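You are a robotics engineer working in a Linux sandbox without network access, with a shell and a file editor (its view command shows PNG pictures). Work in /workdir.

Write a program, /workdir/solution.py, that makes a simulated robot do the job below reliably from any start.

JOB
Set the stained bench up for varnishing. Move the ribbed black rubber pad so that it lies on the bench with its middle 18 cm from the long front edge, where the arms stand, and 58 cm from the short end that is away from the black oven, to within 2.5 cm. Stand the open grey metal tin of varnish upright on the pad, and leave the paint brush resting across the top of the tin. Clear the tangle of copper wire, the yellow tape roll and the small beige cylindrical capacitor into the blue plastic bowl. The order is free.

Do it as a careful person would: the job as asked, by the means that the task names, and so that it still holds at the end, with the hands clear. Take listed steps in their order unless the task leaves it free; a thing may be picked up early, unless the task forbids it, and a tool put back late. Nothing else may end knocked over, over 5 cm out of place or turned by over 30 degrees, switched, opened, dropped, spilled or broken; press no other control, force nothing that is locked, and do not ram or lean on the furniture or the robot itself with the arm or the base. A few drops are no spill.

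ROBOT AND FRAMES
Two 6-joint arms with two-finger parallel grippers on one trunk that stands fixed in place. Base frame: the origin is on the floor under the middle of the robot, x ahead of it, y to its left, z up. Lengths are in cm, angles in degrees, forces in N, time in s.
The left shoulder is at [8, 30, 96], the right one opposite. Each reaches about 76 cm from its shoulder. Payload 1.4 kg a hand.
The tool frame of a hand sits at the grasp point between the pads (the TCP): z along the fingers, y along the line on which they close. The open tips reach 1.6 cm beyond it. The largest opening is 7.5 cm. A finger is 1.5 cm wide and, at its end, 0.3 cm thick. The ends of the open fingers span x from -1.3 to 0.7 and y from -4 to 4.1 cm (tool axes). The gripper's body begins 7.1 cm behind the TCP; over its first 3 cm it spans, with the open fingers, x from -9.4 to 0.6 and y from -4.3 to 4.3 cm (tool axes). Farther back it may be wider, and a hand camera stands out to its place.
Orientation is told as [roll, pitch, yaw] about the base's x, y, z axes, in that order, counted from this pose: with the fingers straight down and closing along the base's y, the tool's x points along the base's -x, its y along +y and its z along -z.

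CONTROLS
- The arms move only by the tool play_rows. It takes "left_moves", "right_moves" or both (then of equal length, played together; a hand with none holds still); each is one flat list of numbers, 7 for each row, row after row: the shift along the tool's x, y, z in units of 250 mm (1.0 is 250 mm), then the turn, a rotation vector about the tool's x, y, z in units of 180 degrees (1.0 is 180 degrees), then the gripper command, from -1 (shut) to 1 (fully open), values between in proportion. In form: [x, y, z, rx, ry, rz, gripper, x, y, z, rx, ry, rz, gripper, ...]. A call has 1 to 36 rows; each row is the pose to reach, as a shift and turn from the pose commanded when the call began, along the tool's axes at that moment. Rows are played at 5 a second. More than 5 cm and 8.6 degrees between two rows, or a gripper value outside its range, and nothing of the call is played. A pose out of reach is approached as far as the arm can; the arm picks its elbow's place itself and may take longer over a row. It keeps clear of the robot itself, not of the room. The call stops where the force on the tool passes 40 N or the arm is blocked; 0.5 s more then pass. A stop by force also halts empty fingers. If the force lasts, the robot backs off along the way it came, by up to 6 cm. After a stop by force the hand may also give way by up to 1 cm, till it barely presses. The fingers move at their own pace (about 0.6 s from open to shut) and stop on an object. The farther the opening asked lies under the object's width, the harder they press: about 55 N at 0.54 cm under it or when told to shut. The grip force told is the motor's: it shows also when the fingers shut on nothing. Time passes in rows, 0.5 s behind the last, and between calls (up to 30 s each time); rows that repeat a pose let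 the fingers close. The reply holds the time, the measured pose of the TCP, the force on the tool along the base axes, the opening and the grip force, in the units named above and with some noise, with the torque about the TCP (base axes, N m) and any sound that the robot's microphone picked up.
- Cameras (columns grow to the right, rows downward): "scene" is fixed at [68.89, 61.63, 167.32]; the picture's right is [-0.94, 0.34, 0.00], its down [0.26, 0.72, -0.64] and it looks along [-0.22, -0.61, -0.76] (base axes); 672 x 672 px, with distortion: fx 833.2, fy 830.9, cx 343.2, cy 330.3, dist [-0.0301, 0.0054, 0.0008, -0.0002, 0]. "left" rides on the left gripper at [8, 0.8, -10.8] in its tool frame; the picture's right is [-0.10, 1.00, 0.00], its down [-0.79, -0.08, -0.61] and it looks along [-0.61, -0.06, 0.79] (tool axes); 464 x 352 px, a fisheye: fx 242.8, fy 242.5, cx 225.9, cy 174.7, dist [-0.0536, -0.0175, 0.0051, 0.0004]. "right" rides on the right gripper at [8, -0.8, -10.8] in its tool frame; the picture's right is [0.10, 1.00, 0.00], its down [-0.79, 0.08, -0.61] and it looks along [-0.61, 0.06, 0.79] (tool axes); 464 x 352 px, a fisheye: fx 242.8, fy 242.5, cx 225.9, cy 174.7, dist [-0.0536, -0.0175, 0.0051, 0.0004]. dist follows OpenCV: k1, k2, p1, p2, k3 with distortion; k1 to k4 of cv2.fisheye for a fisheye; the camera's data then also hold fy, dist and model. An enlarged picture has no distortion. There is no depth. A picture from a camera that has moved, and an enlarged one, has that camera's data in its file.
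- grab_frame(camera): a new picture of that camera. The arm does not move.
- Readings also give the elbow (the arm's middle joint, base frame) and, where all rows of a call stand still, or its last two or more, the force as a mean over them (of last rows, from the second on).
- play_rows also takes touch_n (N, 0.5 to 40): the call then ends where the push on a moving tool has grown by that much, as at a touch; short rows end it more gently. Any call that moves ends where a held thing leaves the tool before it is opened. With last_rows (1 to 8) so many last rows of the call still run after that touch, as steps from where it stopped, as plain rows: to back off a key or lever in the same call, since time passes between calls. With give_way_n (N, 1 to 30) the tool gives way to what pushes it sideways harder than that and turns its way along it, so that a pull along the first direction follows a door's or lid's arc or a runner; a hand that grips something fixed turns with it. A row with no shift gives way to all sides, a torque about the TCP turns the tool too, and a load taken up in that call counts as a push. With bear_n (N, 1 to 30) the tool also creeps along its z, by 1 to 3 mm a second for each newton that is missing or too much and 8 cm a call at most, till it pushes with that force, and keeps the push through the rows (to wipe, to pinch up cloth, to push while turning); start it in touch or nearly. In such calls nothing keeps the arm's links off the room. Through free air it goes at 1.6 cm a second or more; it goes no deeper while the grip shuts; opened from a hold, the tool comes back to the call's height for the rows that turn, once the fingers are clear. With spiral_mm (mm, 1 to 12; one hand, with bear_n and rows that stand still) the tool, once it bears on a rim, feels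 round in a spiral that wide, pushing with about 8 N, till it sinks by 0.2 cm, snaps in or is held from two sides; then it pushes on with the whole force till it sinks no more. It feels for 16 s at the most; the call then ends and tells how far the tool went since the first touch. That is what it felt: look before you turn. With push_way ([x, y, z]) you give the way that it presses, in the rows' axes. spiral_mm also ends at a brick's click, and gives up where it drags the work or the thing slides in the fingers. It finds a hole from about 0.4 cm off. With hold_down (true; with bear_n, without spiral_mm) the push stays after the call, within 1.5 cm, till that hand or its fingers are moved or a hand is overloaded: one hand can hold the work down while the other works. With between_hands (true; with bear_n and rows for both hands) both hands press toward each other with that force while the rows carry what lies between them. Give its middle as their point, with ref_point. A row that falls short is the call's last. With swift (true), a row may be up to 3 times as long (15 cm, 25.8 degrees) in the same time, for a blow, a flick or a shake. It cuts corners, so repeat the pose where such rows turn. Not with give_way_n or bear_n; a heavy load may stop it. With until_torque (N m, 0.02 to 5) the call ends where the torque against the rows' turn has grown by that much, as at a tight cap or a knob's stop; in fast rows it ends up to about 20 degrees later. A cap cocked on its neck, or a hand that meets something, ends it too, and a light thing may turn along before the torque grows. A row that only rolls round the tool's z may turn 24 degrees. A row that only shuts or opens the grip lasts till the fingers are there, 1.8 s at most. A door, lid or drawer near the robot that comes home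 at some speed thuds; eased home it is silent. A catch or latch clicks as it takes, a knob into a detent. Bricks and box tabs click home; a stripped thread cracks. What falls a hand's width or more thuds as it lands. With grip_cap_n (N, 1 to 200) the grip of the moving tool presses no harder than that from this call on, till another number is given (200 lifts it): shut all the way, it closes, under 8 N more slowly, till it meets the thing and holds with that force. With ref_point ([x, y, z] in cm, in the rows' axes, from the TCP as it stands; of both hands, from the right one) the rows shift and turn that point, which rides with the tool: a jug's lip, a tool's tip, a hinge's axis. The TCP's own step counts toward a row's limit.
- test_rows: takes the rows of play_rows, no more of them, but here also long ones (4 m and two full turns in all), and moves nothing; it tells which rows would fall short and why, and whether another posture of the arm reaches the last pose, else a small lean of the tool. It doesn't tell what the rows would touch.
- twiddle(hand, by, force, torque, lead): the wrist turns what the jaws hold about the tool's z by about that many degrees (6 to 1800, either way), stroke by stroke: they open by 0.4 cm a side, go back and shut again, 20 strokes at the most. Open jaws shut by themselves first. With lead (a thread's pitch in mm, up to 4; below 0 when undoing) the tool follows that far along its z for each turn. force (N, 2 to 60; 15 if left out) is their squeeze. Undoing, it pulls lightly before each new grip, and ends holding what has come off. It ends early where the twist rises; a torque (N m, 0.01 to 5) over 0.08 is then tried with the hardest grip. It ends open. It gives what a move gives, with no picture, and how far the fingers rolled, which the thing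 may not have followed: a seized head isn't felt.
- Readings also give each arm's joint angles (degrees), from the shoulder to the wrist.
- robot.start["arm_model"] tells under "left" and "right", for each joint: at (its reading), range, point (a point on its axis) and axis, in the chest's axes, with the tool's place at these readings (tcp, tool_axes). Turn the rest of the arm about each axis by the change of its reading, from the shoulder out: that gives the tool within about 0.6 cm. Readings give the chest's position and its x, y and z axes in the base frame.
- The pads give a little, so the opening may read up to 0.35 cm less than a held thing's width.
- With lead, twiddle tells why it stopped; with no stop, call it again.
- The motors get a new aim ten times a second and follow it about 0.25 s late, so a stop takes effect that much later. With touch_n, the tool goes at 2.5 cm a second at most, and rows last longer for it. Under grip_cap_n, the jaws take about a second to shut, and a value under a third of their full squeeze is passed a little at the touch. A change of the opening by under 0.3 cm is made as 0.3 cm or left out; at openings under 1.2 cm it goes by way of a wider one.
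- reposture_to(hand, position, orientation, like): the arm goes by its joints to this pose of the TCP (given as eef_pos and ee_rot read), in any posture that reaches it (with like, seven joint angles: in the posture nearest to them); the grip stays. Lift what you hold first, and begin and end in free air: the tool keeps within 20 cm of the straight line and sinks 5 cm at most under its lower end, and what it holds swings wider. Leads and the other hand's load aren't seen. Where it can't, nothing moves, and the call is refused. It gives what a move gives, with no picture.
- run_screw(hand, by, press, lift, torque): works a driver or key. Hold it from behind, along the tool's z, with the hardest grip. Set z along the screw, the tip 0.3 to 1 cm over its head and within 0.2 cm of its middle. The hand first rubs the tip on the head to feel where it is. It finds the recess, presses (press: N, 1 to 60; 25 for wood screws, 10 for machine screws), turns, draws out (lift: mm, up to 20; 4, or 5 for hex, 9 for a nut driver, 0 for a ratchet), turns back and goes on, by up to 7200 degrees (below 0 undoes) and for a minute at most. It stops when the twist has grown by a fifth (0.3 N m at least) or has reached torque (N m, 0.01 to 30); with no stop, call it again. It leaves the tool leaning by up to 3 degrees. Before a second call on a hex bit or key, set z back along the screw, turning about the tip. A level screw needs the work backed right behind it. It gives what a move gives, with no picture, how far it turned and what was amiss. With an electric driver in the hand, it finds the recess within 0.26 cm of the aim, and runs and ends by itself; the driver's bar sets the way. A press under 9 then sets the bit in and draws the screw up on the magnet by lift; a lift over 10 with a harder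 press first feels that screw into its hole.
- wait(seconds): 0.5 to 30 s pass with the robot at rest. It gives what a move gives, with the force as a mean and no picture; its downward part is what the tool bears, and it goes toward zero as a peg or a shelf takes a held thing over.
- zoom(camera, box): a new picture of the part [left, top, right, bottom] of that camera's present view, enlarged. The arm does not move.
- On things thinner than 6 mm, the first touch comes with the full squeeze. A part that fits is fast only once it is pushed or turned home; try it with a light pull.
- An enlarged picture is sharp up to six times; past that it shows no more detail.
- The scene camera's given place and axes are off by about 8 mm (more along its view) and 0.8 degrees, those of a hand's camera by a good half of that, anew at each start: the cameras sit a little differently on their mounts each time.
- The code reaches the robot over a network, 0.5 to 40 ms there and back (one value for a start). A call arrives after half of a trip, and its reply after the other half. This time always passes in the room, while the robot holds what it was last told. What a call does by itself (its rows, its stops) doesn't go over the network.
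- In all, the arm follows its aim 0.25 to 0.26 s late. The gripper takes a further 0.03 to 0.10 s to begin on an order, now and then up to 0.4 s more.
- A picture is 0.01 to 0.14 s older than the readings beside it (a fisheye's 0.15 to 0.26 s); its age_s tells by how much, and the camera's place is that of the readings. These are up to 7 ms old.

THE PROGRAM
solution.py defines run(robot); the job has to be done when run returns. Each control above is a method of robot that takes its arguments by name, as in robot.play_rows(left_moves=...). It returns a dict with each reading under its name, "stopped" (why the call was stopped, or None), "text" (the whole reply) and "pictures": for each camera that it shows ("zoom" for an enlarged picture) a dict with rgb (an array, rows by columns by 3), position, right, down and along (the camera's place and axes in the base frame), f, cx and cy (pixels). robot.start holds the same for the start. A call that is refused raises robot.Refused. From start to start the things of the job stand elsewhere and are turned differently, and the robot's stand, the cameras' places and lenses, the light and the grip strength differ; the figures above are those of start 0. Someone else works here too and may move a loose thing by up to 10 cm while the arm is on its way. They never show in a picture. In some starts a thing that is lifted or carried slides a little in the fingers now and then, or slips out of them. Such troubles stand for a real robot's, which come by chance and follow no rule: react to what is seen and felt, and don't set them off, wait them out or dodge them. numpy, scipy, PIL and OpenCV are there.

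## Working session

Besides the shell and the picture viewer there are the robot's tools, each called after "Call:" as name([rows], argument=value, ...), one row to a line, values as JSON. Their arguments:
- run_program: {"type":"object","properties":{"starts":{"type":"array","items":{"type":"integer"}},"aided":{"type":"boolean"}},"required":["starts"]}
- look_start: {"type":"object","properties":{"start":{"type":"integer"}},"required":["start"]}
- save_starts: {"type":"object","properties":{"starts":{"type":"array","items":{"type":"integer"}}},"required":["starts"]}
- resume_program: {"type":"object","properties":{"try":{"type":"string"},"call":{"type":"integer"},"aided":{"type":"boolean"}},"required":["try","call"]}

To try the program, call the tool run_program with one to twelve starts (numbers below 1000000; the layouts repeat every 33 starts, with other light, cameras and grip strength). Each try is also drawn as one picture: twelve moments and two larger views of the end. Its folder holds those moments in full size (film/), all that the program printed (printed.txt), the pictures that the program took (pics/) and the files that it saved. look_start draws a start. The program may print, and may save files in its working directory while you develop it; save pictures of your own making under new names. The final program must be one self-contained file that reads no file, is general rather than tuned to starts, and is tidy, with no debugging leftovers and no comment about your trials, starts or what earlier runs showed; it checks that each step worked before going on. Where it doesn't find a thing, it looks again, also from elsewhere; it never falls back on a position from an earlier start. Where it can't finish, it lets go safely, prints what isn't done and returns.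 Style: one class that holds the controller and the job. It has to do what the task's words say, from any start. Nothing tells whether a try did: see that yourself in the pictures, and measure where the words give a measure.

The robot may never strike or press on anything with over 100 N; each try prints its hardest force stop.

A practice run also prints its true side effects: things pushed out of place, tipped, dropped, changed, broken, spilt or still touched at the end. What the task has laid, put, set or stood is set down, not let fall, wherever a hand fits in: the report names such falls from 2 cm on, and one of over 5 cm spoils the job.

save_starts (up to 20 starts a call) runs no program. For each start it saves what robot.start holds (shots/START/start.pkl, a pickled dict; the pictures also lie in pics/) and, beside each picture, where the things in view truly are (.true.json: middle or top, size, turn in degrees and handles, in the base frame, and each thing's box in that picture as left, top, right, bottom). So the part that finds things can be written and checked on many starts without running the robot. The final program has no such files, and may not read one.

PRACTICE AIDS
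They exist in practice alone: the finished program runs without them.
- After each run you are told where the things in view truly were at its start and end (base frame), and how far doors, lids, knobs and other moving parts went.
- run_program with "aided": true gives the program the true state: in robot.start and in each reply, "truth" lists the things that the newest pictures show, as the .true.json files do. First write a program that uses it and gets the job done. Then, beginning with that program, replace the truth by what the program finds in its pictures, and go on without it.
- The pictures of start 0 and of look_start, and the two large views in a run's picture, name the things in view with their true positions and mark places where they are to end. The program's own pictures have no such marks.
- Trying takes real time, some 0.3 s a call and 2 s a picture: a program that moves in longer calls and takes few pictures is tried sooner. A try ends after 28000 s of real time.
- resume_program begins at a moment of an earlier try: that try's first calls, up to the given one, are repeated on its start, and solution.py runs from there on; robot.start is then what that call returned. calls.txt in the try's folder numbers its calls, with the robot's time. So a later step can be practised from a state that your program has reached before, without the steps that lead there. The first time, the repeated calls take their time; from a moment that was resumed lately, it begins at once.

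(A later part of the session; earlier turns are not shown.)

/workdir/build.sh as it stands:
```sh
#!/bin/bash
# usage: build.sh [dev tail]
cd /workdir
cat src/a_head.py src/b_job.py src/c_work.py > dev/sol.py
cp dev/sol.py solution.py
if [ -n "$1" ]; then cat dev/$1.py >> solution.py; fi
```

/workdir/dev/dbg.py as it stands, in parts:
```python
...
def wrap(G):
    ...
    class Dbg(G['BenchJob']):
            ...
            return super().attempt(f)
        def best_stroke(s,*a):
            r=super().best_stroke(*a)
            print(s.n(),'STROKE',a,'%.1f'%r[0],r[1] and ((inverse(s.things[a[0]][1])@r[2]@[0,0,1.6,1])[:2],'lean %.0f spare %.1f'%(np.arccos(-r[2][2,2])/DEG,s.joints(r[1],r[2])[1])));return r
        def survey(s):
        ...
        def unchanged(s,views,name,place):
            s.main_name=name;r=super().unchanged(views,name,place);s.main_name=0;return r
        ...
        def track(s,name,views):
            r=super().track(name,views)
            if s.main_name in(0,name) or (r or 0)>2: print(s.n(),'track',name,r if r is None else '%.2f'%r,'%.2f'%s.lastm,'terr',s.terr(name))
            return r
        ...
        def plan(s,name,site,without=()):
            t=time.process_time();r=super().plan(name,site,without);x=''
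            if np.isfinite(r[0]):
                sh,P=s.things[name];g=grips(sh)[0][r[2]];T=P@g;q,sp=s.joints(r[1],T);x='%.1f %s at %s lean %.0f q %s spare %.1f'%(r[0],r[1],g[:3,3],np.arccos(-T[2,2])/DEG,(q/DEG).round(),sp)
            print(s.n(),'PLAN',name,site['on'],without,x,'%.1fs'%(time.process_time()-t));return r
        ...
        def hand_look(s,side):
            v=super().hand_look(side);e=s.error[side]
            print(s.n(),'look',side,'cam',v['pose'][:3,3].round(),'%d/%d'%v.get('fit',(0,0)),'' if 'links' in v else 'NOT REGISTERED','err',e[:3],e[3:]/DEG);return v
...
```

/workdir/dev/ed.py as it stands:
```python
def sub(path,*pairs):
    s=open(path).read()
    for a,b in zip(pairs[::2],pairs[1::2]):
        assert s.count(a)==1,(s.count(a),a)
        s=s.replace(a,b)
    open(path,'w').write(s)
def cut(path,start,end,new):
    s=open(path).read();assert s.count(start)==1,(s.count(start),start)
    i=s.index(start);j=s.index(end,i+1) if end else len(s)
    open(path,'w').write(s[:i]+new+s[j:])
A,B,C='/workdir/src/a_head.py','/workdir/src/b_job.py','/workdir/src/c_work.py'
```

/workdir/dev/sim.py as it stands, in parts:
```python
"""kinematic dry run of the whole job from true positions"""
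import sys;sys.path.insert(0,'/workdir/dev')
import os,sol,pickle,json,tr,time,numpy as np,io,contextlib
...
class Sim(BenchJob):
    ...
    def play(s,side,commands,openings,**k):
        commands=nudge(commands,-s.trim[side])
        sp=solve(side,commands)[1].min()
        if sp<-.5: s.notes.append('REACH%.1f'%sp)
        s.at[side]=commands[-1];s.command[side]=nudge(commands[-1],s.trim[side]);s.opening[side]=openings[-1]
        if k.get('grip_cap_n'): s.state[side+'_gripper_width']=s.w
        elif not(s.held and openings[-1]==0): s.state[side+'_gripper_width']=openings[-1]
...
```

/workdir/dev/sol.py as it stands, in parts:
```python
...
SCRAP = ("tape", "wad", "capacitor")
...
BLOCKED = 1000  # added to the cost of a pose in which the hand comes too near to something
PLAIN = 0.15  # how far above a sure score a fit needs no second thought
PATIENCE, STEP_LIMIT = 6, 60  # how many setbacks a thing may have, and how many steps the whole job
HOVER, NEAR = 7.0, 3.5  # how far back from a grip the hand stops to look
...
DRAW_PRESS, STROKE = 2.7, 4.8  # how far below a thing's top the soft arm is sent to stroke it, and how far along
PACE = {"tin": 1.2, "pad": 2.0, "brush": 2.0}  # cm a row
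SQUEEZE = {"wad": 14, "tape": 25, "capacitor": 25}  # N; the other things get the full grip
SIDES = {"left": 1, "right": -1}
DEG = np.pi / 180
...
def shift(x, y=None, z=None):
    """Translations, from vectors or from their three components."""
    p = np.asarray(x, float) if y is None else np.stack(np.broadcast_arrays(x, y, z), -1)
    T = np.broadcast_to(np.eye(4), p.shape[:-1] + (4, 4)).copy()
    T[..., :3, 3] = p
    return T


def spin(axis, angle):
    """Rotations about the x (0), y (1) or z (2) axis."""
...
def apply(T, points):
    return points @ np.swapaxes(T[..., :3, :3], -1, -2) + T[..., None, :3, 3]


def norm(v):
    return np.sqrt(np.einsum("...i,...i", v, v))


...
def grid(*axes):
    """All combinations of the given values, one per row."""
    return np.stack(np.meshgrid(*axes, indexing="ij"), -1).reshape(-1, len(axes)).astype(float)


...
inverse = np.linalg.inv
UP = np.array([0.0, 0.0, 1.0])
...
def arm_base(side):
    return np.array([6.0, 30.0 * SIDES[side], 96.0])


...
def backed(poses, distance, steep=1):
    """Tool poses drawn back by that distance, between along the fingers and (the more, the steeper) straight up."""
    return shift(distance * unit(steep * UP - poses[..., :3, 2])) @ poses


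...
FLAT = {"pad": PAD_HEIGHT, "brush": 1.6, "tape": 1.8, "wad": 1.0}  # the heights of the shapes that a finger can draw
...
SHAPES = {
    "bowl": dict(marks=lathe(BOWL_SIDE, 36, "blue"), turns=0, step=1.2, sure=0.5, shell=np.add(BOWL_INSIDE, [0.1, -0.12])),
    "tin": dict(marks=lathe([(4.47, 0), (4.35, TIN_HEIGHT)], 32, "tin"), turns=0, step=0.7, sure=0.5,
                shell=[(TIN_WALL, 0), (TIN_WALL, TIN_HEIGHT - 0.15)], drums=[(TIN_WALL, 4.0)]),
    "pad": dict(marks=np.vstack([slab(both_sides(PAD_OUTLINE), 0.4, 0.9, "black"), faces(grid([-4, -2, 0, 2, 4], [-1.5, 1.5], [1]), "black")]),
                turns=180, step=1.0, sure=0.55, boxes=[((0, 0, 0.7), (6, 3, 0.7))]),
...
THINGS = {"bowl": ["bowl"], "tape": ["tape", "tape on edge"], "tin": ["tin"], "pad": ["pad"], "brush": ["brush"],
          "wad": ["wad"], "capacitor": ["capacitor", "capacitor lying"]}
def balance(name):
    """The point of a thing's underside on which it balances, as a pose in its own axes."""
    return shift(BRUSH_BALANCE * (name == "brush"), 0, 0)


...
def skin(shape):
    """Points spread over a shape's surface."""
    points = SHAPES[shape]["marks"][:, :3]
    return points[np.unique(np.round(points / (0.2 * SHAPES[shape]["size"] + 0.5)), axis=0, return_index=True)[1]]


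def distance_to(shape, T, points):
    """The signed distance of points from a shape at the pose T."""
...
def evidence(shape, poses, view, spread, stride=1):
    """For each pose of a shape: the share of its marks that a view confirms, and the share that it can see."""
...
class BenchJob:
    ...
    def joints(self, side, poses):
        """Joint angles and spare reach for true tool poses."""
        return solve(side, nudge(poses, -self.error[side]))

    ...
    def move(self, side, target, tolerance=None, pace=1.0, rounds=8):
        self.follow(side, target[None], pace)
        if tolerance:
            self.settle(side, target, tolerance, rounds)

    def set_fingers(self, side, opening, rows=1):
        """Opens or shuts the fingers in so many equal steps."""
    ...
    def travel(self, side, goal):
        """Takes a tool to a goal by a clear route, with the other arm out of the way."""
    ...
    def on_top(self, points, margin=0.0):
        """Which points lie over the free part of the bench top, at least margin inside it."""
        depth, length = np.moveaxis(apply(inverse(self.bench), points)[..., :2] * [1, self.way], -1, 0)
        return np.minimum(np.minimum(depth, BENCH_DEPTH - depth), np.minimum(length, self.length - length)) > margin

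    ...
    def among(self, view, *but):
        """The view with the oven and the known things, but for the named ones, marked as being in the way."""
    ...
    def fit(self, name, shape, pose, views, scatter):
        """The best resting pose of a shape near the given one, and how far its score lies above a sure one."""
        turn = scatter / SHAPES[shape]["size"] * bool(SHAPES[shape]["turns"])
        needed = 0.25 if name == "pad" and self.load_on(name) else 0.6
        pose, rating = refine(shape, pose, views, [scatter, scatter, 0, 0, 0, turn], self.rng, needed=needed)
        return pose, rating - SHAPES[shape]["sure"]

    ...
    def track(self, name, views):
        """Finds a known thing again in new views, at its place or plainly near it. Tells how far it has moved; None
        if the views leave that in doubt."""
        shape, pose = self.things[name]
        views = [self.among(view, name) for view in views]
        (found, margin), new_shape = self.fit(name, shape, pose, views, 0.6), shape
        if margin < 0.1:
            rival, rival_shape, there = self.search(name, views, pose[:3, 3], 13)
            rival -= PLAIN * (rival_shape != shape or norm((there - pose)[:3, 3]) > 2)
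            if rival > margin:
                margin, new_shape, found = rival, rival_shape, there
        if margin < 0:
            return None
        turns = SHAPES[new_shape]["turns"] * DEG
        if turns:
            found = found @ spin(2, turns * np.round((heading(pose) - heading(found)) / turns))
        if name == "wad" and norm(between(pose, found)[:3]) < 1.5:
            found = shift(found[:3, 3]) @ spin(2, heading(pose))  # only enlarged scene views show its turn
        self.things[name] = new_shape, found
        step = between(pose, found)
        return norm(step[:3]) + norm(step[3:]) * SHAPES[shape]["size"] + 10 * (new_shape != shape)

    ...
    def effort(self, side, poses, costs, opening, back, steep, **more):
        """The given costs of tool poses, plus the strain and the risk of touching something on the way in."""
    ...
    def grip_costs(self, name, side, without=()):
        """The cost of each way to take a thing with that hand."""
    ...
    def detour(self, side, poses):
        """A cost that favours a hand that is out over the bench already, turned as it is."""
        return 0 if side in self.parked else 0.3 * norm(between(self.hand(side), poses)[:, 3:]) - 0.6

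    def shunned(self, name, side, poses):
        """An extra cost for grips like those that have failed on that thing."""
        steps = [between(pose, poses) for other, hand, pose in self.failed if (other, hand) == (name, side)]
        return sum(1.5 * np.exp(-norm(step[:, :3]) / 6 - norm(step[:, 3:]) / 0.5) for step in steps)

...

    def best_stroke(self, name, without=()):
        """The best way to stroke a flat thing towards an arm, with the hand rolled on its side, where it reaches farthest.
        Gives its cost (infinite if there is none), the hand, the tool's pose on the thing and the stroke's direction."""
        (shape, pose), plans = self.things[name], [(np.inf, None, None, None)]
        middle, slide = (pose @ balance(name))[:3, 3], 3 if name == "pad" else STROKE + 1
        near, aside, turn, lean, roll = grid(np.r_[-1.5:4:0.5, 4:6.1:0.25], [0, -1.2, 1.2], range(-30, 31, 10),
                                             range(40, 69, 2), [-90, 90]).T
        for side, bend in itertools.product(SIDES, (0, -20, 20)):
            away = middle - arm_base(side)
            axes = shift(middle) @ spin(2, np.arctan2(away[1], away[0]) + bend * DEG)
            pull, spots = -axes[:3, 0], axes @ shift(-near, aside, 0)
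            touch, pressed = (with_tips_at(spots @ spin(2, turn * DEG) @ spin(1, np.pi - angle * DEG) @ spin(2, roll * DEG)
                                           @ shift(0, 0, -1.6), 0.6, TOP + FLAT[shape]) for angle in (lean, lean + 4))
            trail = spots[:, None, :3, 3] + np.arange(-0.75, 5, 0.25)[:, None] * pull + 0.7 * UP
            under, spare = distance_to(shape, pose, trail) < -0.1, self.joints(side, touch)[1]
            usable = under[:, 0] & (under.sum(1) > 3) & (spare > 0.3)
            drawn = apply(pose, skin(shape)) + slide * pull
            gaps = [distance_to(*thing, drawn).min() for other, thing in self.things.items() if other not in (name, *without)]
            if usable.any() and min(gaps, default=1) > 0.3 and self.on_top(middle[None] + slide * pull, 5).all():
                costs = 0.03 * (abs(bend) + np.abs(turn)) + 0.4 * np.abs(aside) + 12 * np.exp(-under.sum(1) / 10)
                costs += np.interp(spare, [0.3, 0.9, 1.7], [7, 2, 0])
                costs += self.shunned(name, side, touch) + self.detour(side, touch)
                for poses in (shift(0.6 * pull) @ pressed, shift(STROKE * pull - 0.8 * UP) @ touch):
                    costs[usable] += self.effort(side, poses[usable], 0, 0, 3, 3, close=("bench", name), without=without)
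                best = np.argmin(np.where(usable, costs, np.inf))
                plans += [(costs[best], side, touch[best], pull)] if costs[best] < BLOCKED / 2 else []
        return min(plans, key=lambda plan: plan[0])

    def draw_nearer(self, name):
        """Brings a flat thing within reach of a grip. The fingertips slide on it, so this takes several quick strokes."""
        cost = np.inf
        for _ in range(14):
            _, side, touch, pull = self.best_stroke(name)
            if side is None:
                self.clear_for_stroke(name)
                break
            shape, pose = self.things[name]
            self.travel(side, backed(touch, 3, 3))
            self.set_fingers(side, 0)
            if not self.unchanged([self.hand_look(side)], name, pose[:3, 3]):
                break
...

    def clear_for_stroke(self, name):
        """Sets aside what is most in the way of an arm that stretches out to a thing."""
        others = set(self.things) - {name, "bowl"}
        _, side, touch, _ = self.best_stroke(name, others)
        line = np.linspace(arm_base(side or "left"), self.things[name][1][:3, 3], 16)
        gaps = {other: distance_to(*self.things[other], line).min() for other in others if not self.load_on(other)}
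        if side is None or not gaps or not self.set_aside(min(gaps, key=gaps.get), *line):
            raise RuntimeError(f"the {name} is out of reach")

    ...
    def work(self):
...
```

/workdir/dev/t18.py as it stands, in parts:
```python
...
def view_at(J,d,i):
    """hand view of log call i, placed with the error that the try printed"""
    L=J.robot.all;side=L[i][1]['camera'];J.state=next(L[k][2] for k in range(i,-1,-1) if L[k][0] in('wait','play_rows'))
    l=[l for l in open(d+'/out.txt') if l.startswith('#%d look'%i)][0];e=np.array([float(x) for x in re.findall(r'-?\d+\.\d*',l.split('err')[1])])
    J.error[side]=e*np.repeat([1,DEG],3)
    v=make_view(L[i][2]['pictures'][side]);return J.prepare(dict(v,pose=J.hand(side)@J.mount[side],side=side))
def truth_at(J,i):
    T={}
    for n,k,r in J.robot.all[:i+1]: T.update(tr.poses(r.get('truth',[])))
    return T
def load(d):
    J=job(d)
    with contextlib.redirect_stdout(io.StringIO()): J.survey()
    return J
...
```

```bash
cd /workdir && cat > dev/t38.py <<'E'
from t18 import *
import glob
from multiprocessing import Pool
def go(d):
    J=load(d);out=[];rng=np.random.default_rng(0)
    for m in re.finditer(r'#(\d+) look .*\n#\1 track (\w+) (\S+) (\S+) terr \[(.*)\]',open(d+'/out.txt').read()):
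        i,name=int(m[1]),m[2];T=truth_at(J,i);e=np.array(m[5].split(),float)
        if norm(e)>1.5: continue
        J.things={n:(n,shift(e*[1,1,0])@T[n]) for n in THINGS if n in T};v=view_at(J,d,i);P=J.things[name][1];w=J.among(v)
        nul=[]
        for k in range(12):
            a=rng.uniform(0,6.3);Q=shift(np.array([np.cos(a),np.sin(a),0])*(SHAPES[name]['size']+rng.uniform(3,6)))@P;Q[2,3]=90
            if evidence(name,Q[None],w,.14)[1][0]>0.6 and len(nul)<3: nul.append(J.fit(name,name,Q,[w],0.6)[1])
        out.append((name,float(m[4]),nul))
    return out
if __name__=='__main__':
    with Pool(2) as p: R=sum(p.map(go,glob.glob('runs/023*')+['runs/021_start5','runs/021_start7','runs/021_start23']),[])
    for n in THINGS:
        a=[r[1] for r in R if r[0]==n];b=sum([r[2] for r in R if r[0]==n],[])
        if a and b: print(n,len(a),'true',np.percentile(a,[0,5,15,50]),len(b),'null',np.percentile(b,[50,85,95,100]))
E
OMP_NUM_THREADS=1 python dev/t38.py
```

```text
tape 20 true [-0.5  -0.02  0.11  0.34] 60 null [-0.5  -0.36 -0.17 -0.1 ]
tin 37 true [-0.11 -0.01  0.09  0.23] 95 null [-0.12 -0.08 -0.06  0.02]
pad 59 true [-0.41 -0.15  0.21  0.27] 169 null [-0.54 -0.25 -0.18 -0.01]
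brush 24 true [0.12 0.13 0.17 0.23] 69 null [-0.27 -0.18 -0.15 -0.09]
wad 25 true [-0.35 -0.24  0.14  0.52] 75 null [-0.35 -0.31 -0.17  0.01]
capacitor 21 true [-0.05 -0.05  0.    0.16] 63 null [-0.27 -0.16 -0.05  0.03]
```

```bash
cd /workdir && cat > dev/e2.py <<'E'
import sys;sys.path.insert(0,'/workdir/dev')
from ed import *
sub(A,'''PLAIN = 0.15  # how far above a sure score a fit needs no second thought
''','''PLAIN, FAINT = 0.15, 0.06  # how far above a sure score a fit is plain, and how far below it will do at a known place
''','''PACE = {''','''STROKE_OPENING = 4.2  # the lower finger then stands out nearly as far as the gripper's body
PACE = {''')
cut(C,'''            rival -= PLAIN * (rival_shape''','''        turns = SHAPES[new_shape]''','''            moved = rival_shape != shape or norm((there - pose)[:3, 3]) > 2
            if rival - PLAIN * moved > margin:
                margin, new_shape, found = rival - (PLAIN + FAINT) * moved, rival_shape, there
        if margin < -FAINT:
            return None
''')
cut(C,'''    def best_stroke(''','''    def clear_for_stroke(''','''    def best_stroke(self, name, without=()):
        """The best way to stroke a flat thing towards an arm. The hand lies on its side, where it reaches farthest,
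        and the lower fingertip does the work. Gives the cost (infinite if there is no way), the hand, the tool's pose
        on the thing and the stroke's direction."""
        (shape, pose), plans = self.things[name], [(np.inf, None, None, None)]
        middle, slide = (pose @ balance(name))[:3, 3], 3 if name == "pad" else STROKE + 1
        near, aside, turn, lean, roll = grid(np.r_[-1.5:4:0.5, 4:6.1:0.25], [0, -1.2, 1.2], range(-30, 31, 10),
                                             range(40, 77, 3), [-90, 90]).T
        from_tip = spin(2, roll * DEG) @ shift(0, np.sign(roll) * (STROKE_OPENING / 2 + 0.3), -1.6)
        for side, bend in itertools.product(SIDES, (0, -20, 20)):
            away = middle - arm_base(side)
            axes = shift(middle + FLAT[shape] * UP) @ spin(2, np.arctan2(away[1], away[0]) + bend * DEG)
            pull, spots = -axes[:3, 0], axes @ shift(-near, aside, 0) @ spin(2, turn * DEG)
            touch, pressed = (spots @ spin(1, np.pi - angle * DEG) @ from_tip for angle in (lean, lean + 4))
            trail = spots[:, None, :3, 3] + np.arange(-0.75, 5, 0.25)[:, None] * pull - 0.6 * UP
            under, spare = distance_to(shape, pose, trail) < -0.1, self.joints(side, touch)[1]
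            usable = under[:, 0] & (under.sum(1) > 3) & (spare > 0.6)
            drawn = apply(pose, skin(shape)) + slide * pull
            gaps = [distance_to(*thing, drawn).min() for other, thing in self.things.items()
                    if other not in (name, *without)]
            if usable.any() and min(gaps, default=1) > 0.3 and self.on_top(middle[None] + slide * pull, 5).all():
                costs = 0.03 * (abs(bend) + np.abs(turn)) + 0.4 * np.abs(aside) + 12 * np.exp(-under.sum(1) / 10)
                costs += np.interp(spare, [0.6, 1.0, 2.0], [7, 3, 0])
                costs += self.shunned(name, side, touch) + self.detour(side, touch)
                for poses in (pressed, shift(STROKE * pull - 0.8 * UP) @ touch):
                    costs[usable] += self.effort(side, poses[usable], 0, STROKE_OPENING, 3, 3, close=("bench", name),
                                                 without=without)
                best = np.argmin(np.where(usable, costs, np.inf))
                plans += [(costs[best], side, touch[best], pull)] if costs[best] < BLOCKED / 2 else []
        return min(plans, key=lambda plan: plan[0])

    def draw_nearer(self, name):
        """Brings a flat thing within reach of a grip. The fingertip slides on it, so this takes several quick strokes."""
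        cost = np.inf
        for _ in range(14):
            _, side, touch, pull = self.best_stroke(name)
            if side is None:
                self.clear_for_stroke(name)
                break
            shape, pose = self.things[name]
            self.travel(side, backed(touch, 3, 3))
            self.set_fingers(side, STROKE_OPENING)
            if not self.unchanged([self.hand_look(side)], name, pose[:3, 3]):
                break
            touch, pose = shift(self.things[name][1][:3, 3] - pose[:3, 3]) @ touch, self.things[name][1]
            if self.joints(side, touch)[1] < 0.5:
                continue
            self.move(side, shift(0.6 * UP) @ touch, 0.25, rounds=4)
            self.move(side, shift(DRAW_PRESS * (0.3 * pull - UP)) @ touch)
            self.play(side, shift(np.outer([0.5, 1], STROKE * pull)) @ self.command[side], np.full(2, STROKE_OPENING))
            self.move(side, shift(STROKE * pull + 4 * UP) @ touch, pace=2)
            self.things[name] = shape, shift((1 if name == "pad" else STROKE) * pull) @ pose
            if self.track(name, [self.hand_look(side)]) is not None:
                if (self.things[name][1] - pose)[:3, 3] @ pull < 0.3:
                    self.failed.append((name, side, touch))
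                else:
                    self.setbacks[name] = max(0, self.setbacks[name] - 0.3)
            before, cost = cost, self.grip_costs(name, side, set(self.things) - {name, "bowl"}).min()
            if self.things[name][0] != shape or cost < 3.5 or before <= cost < np.inf:
                break

''')
sub('dev/dbg.py',"@r[2]@[0,0,1.6,1])[:2]","@r[2]@[0,-2.4*np.sign(r[2][2,1]),1.6,1])[:2]")
E
python dev/e2.py && ./build.sh rec && cat > dev/t30.py <<'E'
from sim import *
for i in (30,12,32):
    J=Sim(i);P=J.things['pad'][1]
    for n in (*SCRAP,'tin'): J.things.pop(n)
    for e in ([0,0,0,0,0,0],[-3,0,2.2,0,-6.5,0],[1,0,-1.5,0,5,0],[-4.5,0,2.2,0,-6.5,0]):
        J.error['left']=np.array(e)*np.repeat([1,DEG],3);t=time.time();c,side,T,pull=J.best_stroke('pad')
        print(i,e,'%.1f'%c,side and ((inverse(P)@T@[0,-2.4*np.sign(T[2,1]),1.6,1])[:3],'lean %.0f spare %.1f'%(np.arccos(-T[2,2])/DEG,J.joints(side,T)[1])),'%.1fs'%(time.time()-t))
E
python dev/t30.py
```

```text
30 [0, 0, 0, 0, 0, 0] 9.6 (array([ 3.4, -0.9,  1.4]), 'lean 67 spare 2.0') 1.6s
30 [-3, 0, 2.2, 0, -6.5, 0] 17.5 (array([ 5.3, -2.6,  1.4]), 'lean 73 spare 1.9') 0.4s
30 [1, 0, -1.5, 0, 5, 0] 7.8 (array([ 2.4, -0.6,  1.4]), 'lean 64 spare 2.0') 1.9s
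30 [-4.5, 0, 2.2, 0, -6.5, 0] 24.1 (array([ 5.5, -2.7,  1.4]), 'lean 73 spare 0.7') 0.3s
12 [0, 0, 0, 0, 0, 0] 7.7 (array([ 2.4, -0.5,  1.4]), 'lean 64 spare 2.3') 1.9s
12 [-3, 0, 2.2, 0, -6.5, 0] 12.7 (array([ 4.4, -1. ,  1.4]), 'lean 70 spare 1.9') 0.8s
12 [1, 0, -1.5, 0, 5, 0] 6.5 (array([ 2. , -0.4,  1.4]), 'lean 61 spare 2.2') 2.0s
12 [-4.5, 0, 2.2, 0, -6.5, 0] 16.0 (array([ 5.6, -2.4,  1.4]), 'lean 70 spare 2.0') 0.6s
32 [0, 0, 0, 0, 0, 0] 5.3 (array([ 2.9, -0.8,  1.4]), 'lean 43 spare 2.3') 3.3s
32 [-3, 0, 2.2, 0, -6.5, 0] 6.8 (array([ 3.4, -0.9,  1.4]), 'lean 52 spare 2.0') 3.4s
32 [1, 0, -1.5, 0, 5, 0] 4.8 (array([ 1. , -0.3,  1.4]), 'lean 40 spare 2.1') 3.2s
32 [-4.5, 0, 2.2, 0, -6.5, 0] 8.5 (array([ 3.9, -1.1,  1.4]), 'lean 55 spare 2.3') 3.3s
```

Call:
run_program(starts=[30,32,11,17], aided=true)

```text
start 30: the program ran to its end; ended at 568 s after 355 calls; force stops 0; side effects: none; picture: runs/024_start30/film.png
truly, at the start (base frame, cm): copper wire wad middle [51.8, 4.7, 90.5], turned 110.0 degrees; canopy blue top [62.1, -11.2, 90.4], turned -171.0 degrees; yellow tape roll middle [37.8, 10.1, 90.9], turned 38.0 degrees; spent capacitor middle [38.0, 16.4, 92.7], turned 16.0 degrees; rubber pad middle [81.1, 10.3, 90.7], turned 180.0 degrees; varnishing bench top top [67.3, -5.0, 90.0], turned -90.0 degrees; varnish tin middle [57.3, 22.0, 93.7], turned -71.0 degrees; paint brush middle [57.1, 44.5, 90.9], turned -125.0 degrees; left varnishing bench drawer middle [54.6, 27.9, 77.8], slid to 0.0 (shut 0.0, open 41.5); right varnishing bench drawer middle [54.6, -37.9, 77.8], slid to 0.0 (shut 0.0, open 41.5); cotton rag middle [51.7, 55.2, 90.1], its own corners [[63.0, 46.3, 90.1], [60.8, 65.9, 90.1], [41.1, 63.8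, 90.1], [43.3, 44.2, 90.1]], 100% lying open; blue fan canopy middle [62.1, -11.2, 94.0], turned -171.0 degrees; drying oven door middle [53.8, -47.1, 114.4], turned to -0.0 degrees (shut 0.0, open 88.0)
truly, at the end (base frame, cm): copper wire wad middle [63.7, -11.6, 90.9], turned 99.0 degrees; canopy blue top [62.1, -11.2, 90.4], turned -171.0 degrees; yellow tape roll middle [65.1, -10.7, 92.0], turned -8.0 degrees; spent capacitor middle [61.9, -9.5, 93.1], turned 18.0 degrees; rubber pad middle [53.4, 11.5, 90.7], turned -175.0 degrees; varnishing bench top top [67.3, -5.0, 90.0], turned -90.0 degrees; varnish tin middle [53.4, 11.5, 95.1], turned -68.0 degrees; paint brush middle [55.4, 11.1, 99.6], turned 175.0 degrees
truly, parts that move: left varnishing bench drawer slides from 0 (shut) to 415 (open) mm: 0 at the start, 0 to 0 on the way, 0 at the end; right varnishing bench drawer slides from 0 (shut) to 415 (open) mm: 0 at the start, 0 to 0 on the way, 0 at the end; drying oven door turns from 0 (shut) to 88 (open) degrees: -0 at the start, -0 to -0 on the way, -0 at the end; drying oven timer dial turns from 0 (shut) to 270 (open) degrees: 0 at the start, 0 to 0 on the way, 0 at the end
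The bench is set up for varnishing.
cpu 117 calls 356

start 32: the program ran to its end; ended at 758 s after 383 calls; force stops 0; side effects: none; picture: runs/024_start32/film.png
truly, at the start (base frame, cm): copper wire wad middle [34.1, 4.1, 90.5], turned 4.0 degrees; canopy blue top [51.8, 6.3, 90.4], turned 31.0 degrees; yellow tape roll middle [37.0, 27.4, 90.9], turned 172.0 degrees; spent capacitor middle [33.1, 22.2, 92.7], turned -97.0 degrees; rubber pad middle [70.8, 12.1, 90.7], turned 180.0 degrees; varnishing bench top top [62.3, 10.0, 90.0], turned -90.0 degrees; varnish tin middle [68.3, 39.1, 93.7], turned 61.0 degrees; paint brush middle [38.7, 39.6, 90.8], turned 10.0 degrees; drying oven timer dial middle [47.3, -59.1, 106.6], turned to 0.0 degrees (shut 0.0, open 270.0); drying oven door middle [48.8, -32.1, 114.4], turned to -0.0 degrees (shut 0.0, open 88.0); blue fan canopy middle [51.8, 6.3, 94.0], turned 31.0 degrees; left varnishing bench drawer middle [49.6, 42.9, 77.8], slid to 0.0 (shut 0.0, open 41.5); right varnishing bench drawer middle [49.6, -22.9, 77.8], slid to 0.0 (shut 0.0, open 41.5)
truly, at the end (base frame, cm): canopy blue top [51.0, 6.1, 90.4], turned 36.0 degrees; yellow tape roll middle [53.2, 4.3, 91.3], turned 56.0 degrees; spent capacitor middle [50.5, 7.6, 91.8], turned -83.0 degrees; rubber pad middle [59.9, 14.3, 90.7], turned -174.0 degrees; varnishing bench top top [62.3, 10.0, 90.0], turned -90.0 degrees; varnish tin middle [68.3, 39.1, 93.7], turned 61.0 degrees; paint brush middle [38.7, 39.6, 90.8], turned 10.0 degrees; drying oven timer dial middle [47.3, -59.1, 106.6], turned to 0.0 degrees (shut 0.0, open 270.0)
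truly, parts that move: drying oven timer dial turns from 0 (shut) to 270 (open) degrees: 0 at the start, 0 to 0 on the way, 0 at the end; drying oven door turns from 0 (shut) to 88 (open) degrees: -0 at the start, -0 to -0 on the way, -0 at the end; left varnishing bench drawer slides from 0 (shut) to 415 (open) mm: 0 at the start, 0 to 0 on the way, 0 at the end; right varnishing bench drawer slides from 0 (shut) to 415 (open) mm: 0 at the start, 0 to 0 on the way, 0 at the end
#203 Setback: the pad is not where it was
#235 Setback: the pad is not where it was
#275 Setback: the pad is not where it was
#316 Setback: the pad is not where it was
#356 Setback: the pad is not where it was
...
Not done: the tin is not in its place.
Not done: the brush is not in its place.
cpu 288 calls 384

start 11: the program ran to its end; ended at 646 s after 400 calls; force stops 0; side effects: none; picture: runs/024_start11/film.png
truly, at the start (base frame, cm): copper wire wad middle [38.4, 0.2, 90.5], turned 97.0 degrees; canopy blue top [62.5, -4.9, 90.4], turned 71.0 degrees; yellow tape roll middle [53.4, 11.8, 90.9], turned 56.0 degrees; spent capacitor middle [42.8, 15.2, 92.7], turned 83.0 degrees; rubber pad middle [80.4, 8.1, 90.7], turned 180.0 degrees; varnishing bench top top [67.3, -5.0, 90.0], turned -90.0 degrees; varnish tin middle [64.7, 22.1, 93.7], turned -109.0 degrees; paint brush middle [53.6, 41.2, 90.8], turned 168.0 degrees; left varnishing bench drawer middle [54.6, 27.9, 77.8], slid to 0.0 (shut 0.0, open 41.5); right varnishing bench drawer middle [54.6, -37.9, 77.8], slid to 0.0 (shut 0.0, open 41.5); cotton rag middle [51.7, 55.2, 90.1], its own corners [[63.0, 46.3, 90.1], [60.8, 65.9, 90.1], [41.1, 63.8, 90.1], [43.3, 44.2, 90.1]], 100% lying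 open; drying oven door middle [53.8, -47.1, 114.4], turned to -0.0 degrees (shut 0.0, open 88.0); blue fan canopy middle [62.5, -4.9, 94.0], turned 71.0 degrees
truly, at the end (base frame, cm): canopy blue top [61.9, -4.8, 90.4], turned 73.0 degrees; yellow tape roll middle [64.8, -5.1, 91.3], turned 45.0 degrees; spent capacitor middle [60.4, -4.9, 91.8], turned -44.0 degrees; rubber pad middle [52.9, 12.2, 90.7], turned -176.0 degrees; varnishing bench top top [67.3, -5.0, 90.0], turned -90.0 degrees; varnish tin middle [52.7, 12.2, 95.1], turned -105.0 degrees; paint brush middle [54.8, 11.3, 99.6], turned 167.0 degrees
truly, parts that move: left varnishing bench drawer slides from 0 (shut) to 415 (open) mm: 0 at the start, 0 to 0 on the way, 0 at the end; right varnishing bench drawer slides from 0 (shut) to 415 (open) mm: 0 at the start, 0 to 0 on the way, 0 at the end; drying oven door turns from 0 (shut) to 88 (open) degrees: -0 at the start, -0 to -0 on the way, -0 at the end
#62 Setback: the right arm stopped: row 2 (row 2: the arm is stretched; short by 0.4 cm and 0.0 degrees)
The bench is set up for varnishing.
cpu 172 calls 401

start 17: the program ran to its end; ended at 465 s after 284 calls; force stops 0; side effects: none; picture: runs/024_start17/film.png
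truly, at the start (base frame, cm): copper wire wad middle [35.2, -15.6, 90.5], turned 29.0 degrees; canopy blue top [63.9, -27.8, 90.4], turned -151.0 degrees; yellow tape roll middle [53.0, -11.0, 90.9], turned 110.0 degrees; spent capacitor middle [47.6, -8.0, 92.7], turned 77.0 degrees; rubber pad middle [75.2, -6.9, 90.7], turned 180.0 degrees; varnishing bench top top [62.3, -20.0, 90.0], turned -90.0 degrees; varnish tin middle [44.9, 6.5, 93.7], turned 8.0 degrees; paint brush middle [41.8, 28.9, 90.9], turned 35.0 degrees; cotton rag middle [46.7, 40.2, 90.1], its own corners [[58.0, 31.3, 90.1], [55.8, 50.9, 90.1], [36.1, 48.8, 90.1], [38.3, 29.2, 90.1]], 100% lying open; drying oven door middle [48.8, -62.1, 114.4], turned to -0.0 degrees (shut 0.0, open 88.0); left varnishing bench drawer middle [49.6, 12.9, 77.8], slid to 0.0 (shut 0.0, open 41.5); right varnishing bench drawer middle [49.6, -52.9, 77.8], slid to 0.0 (shut 0.0, open 41.5)
truly, at the end (base frame, cm): yellow tape roll middle [66.3, -27.5, 92.0], turned 128.0 degrees; spent capacitor middle [63.3, -25.2, 93.1], turned 98.0 degrees; rubber pad middle [48.6, -2.9, 90.7], turned -166.0 degrees; varnishing bench top top [62.3, -20.0, 90.0], turned -90.0 degrees; varnish tin middle [48.9, -2.9, 95.1], turned 7.0 degrees; paint brush middle [47.1, -2.2, 99.6], turned -31.0 degrees
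truly, parts that move: drying oven door turns from 0 (shut) to 88 (open) degrees: -0 at the start, -0 to -0 on the way, -0 at the end; left varnishing bench drawer slides from 0 (shut) to 415 (open) mm: 0 at the start, 0 to 0 on the way, 0 at the end; right varnishing bench drawer slides from 0 (shut) to 415 (open) mm: 0 at the start, 0 to 0 on the way, 0 at the end
The bench is set up for varnishing.
cpu 91 calls 285
```

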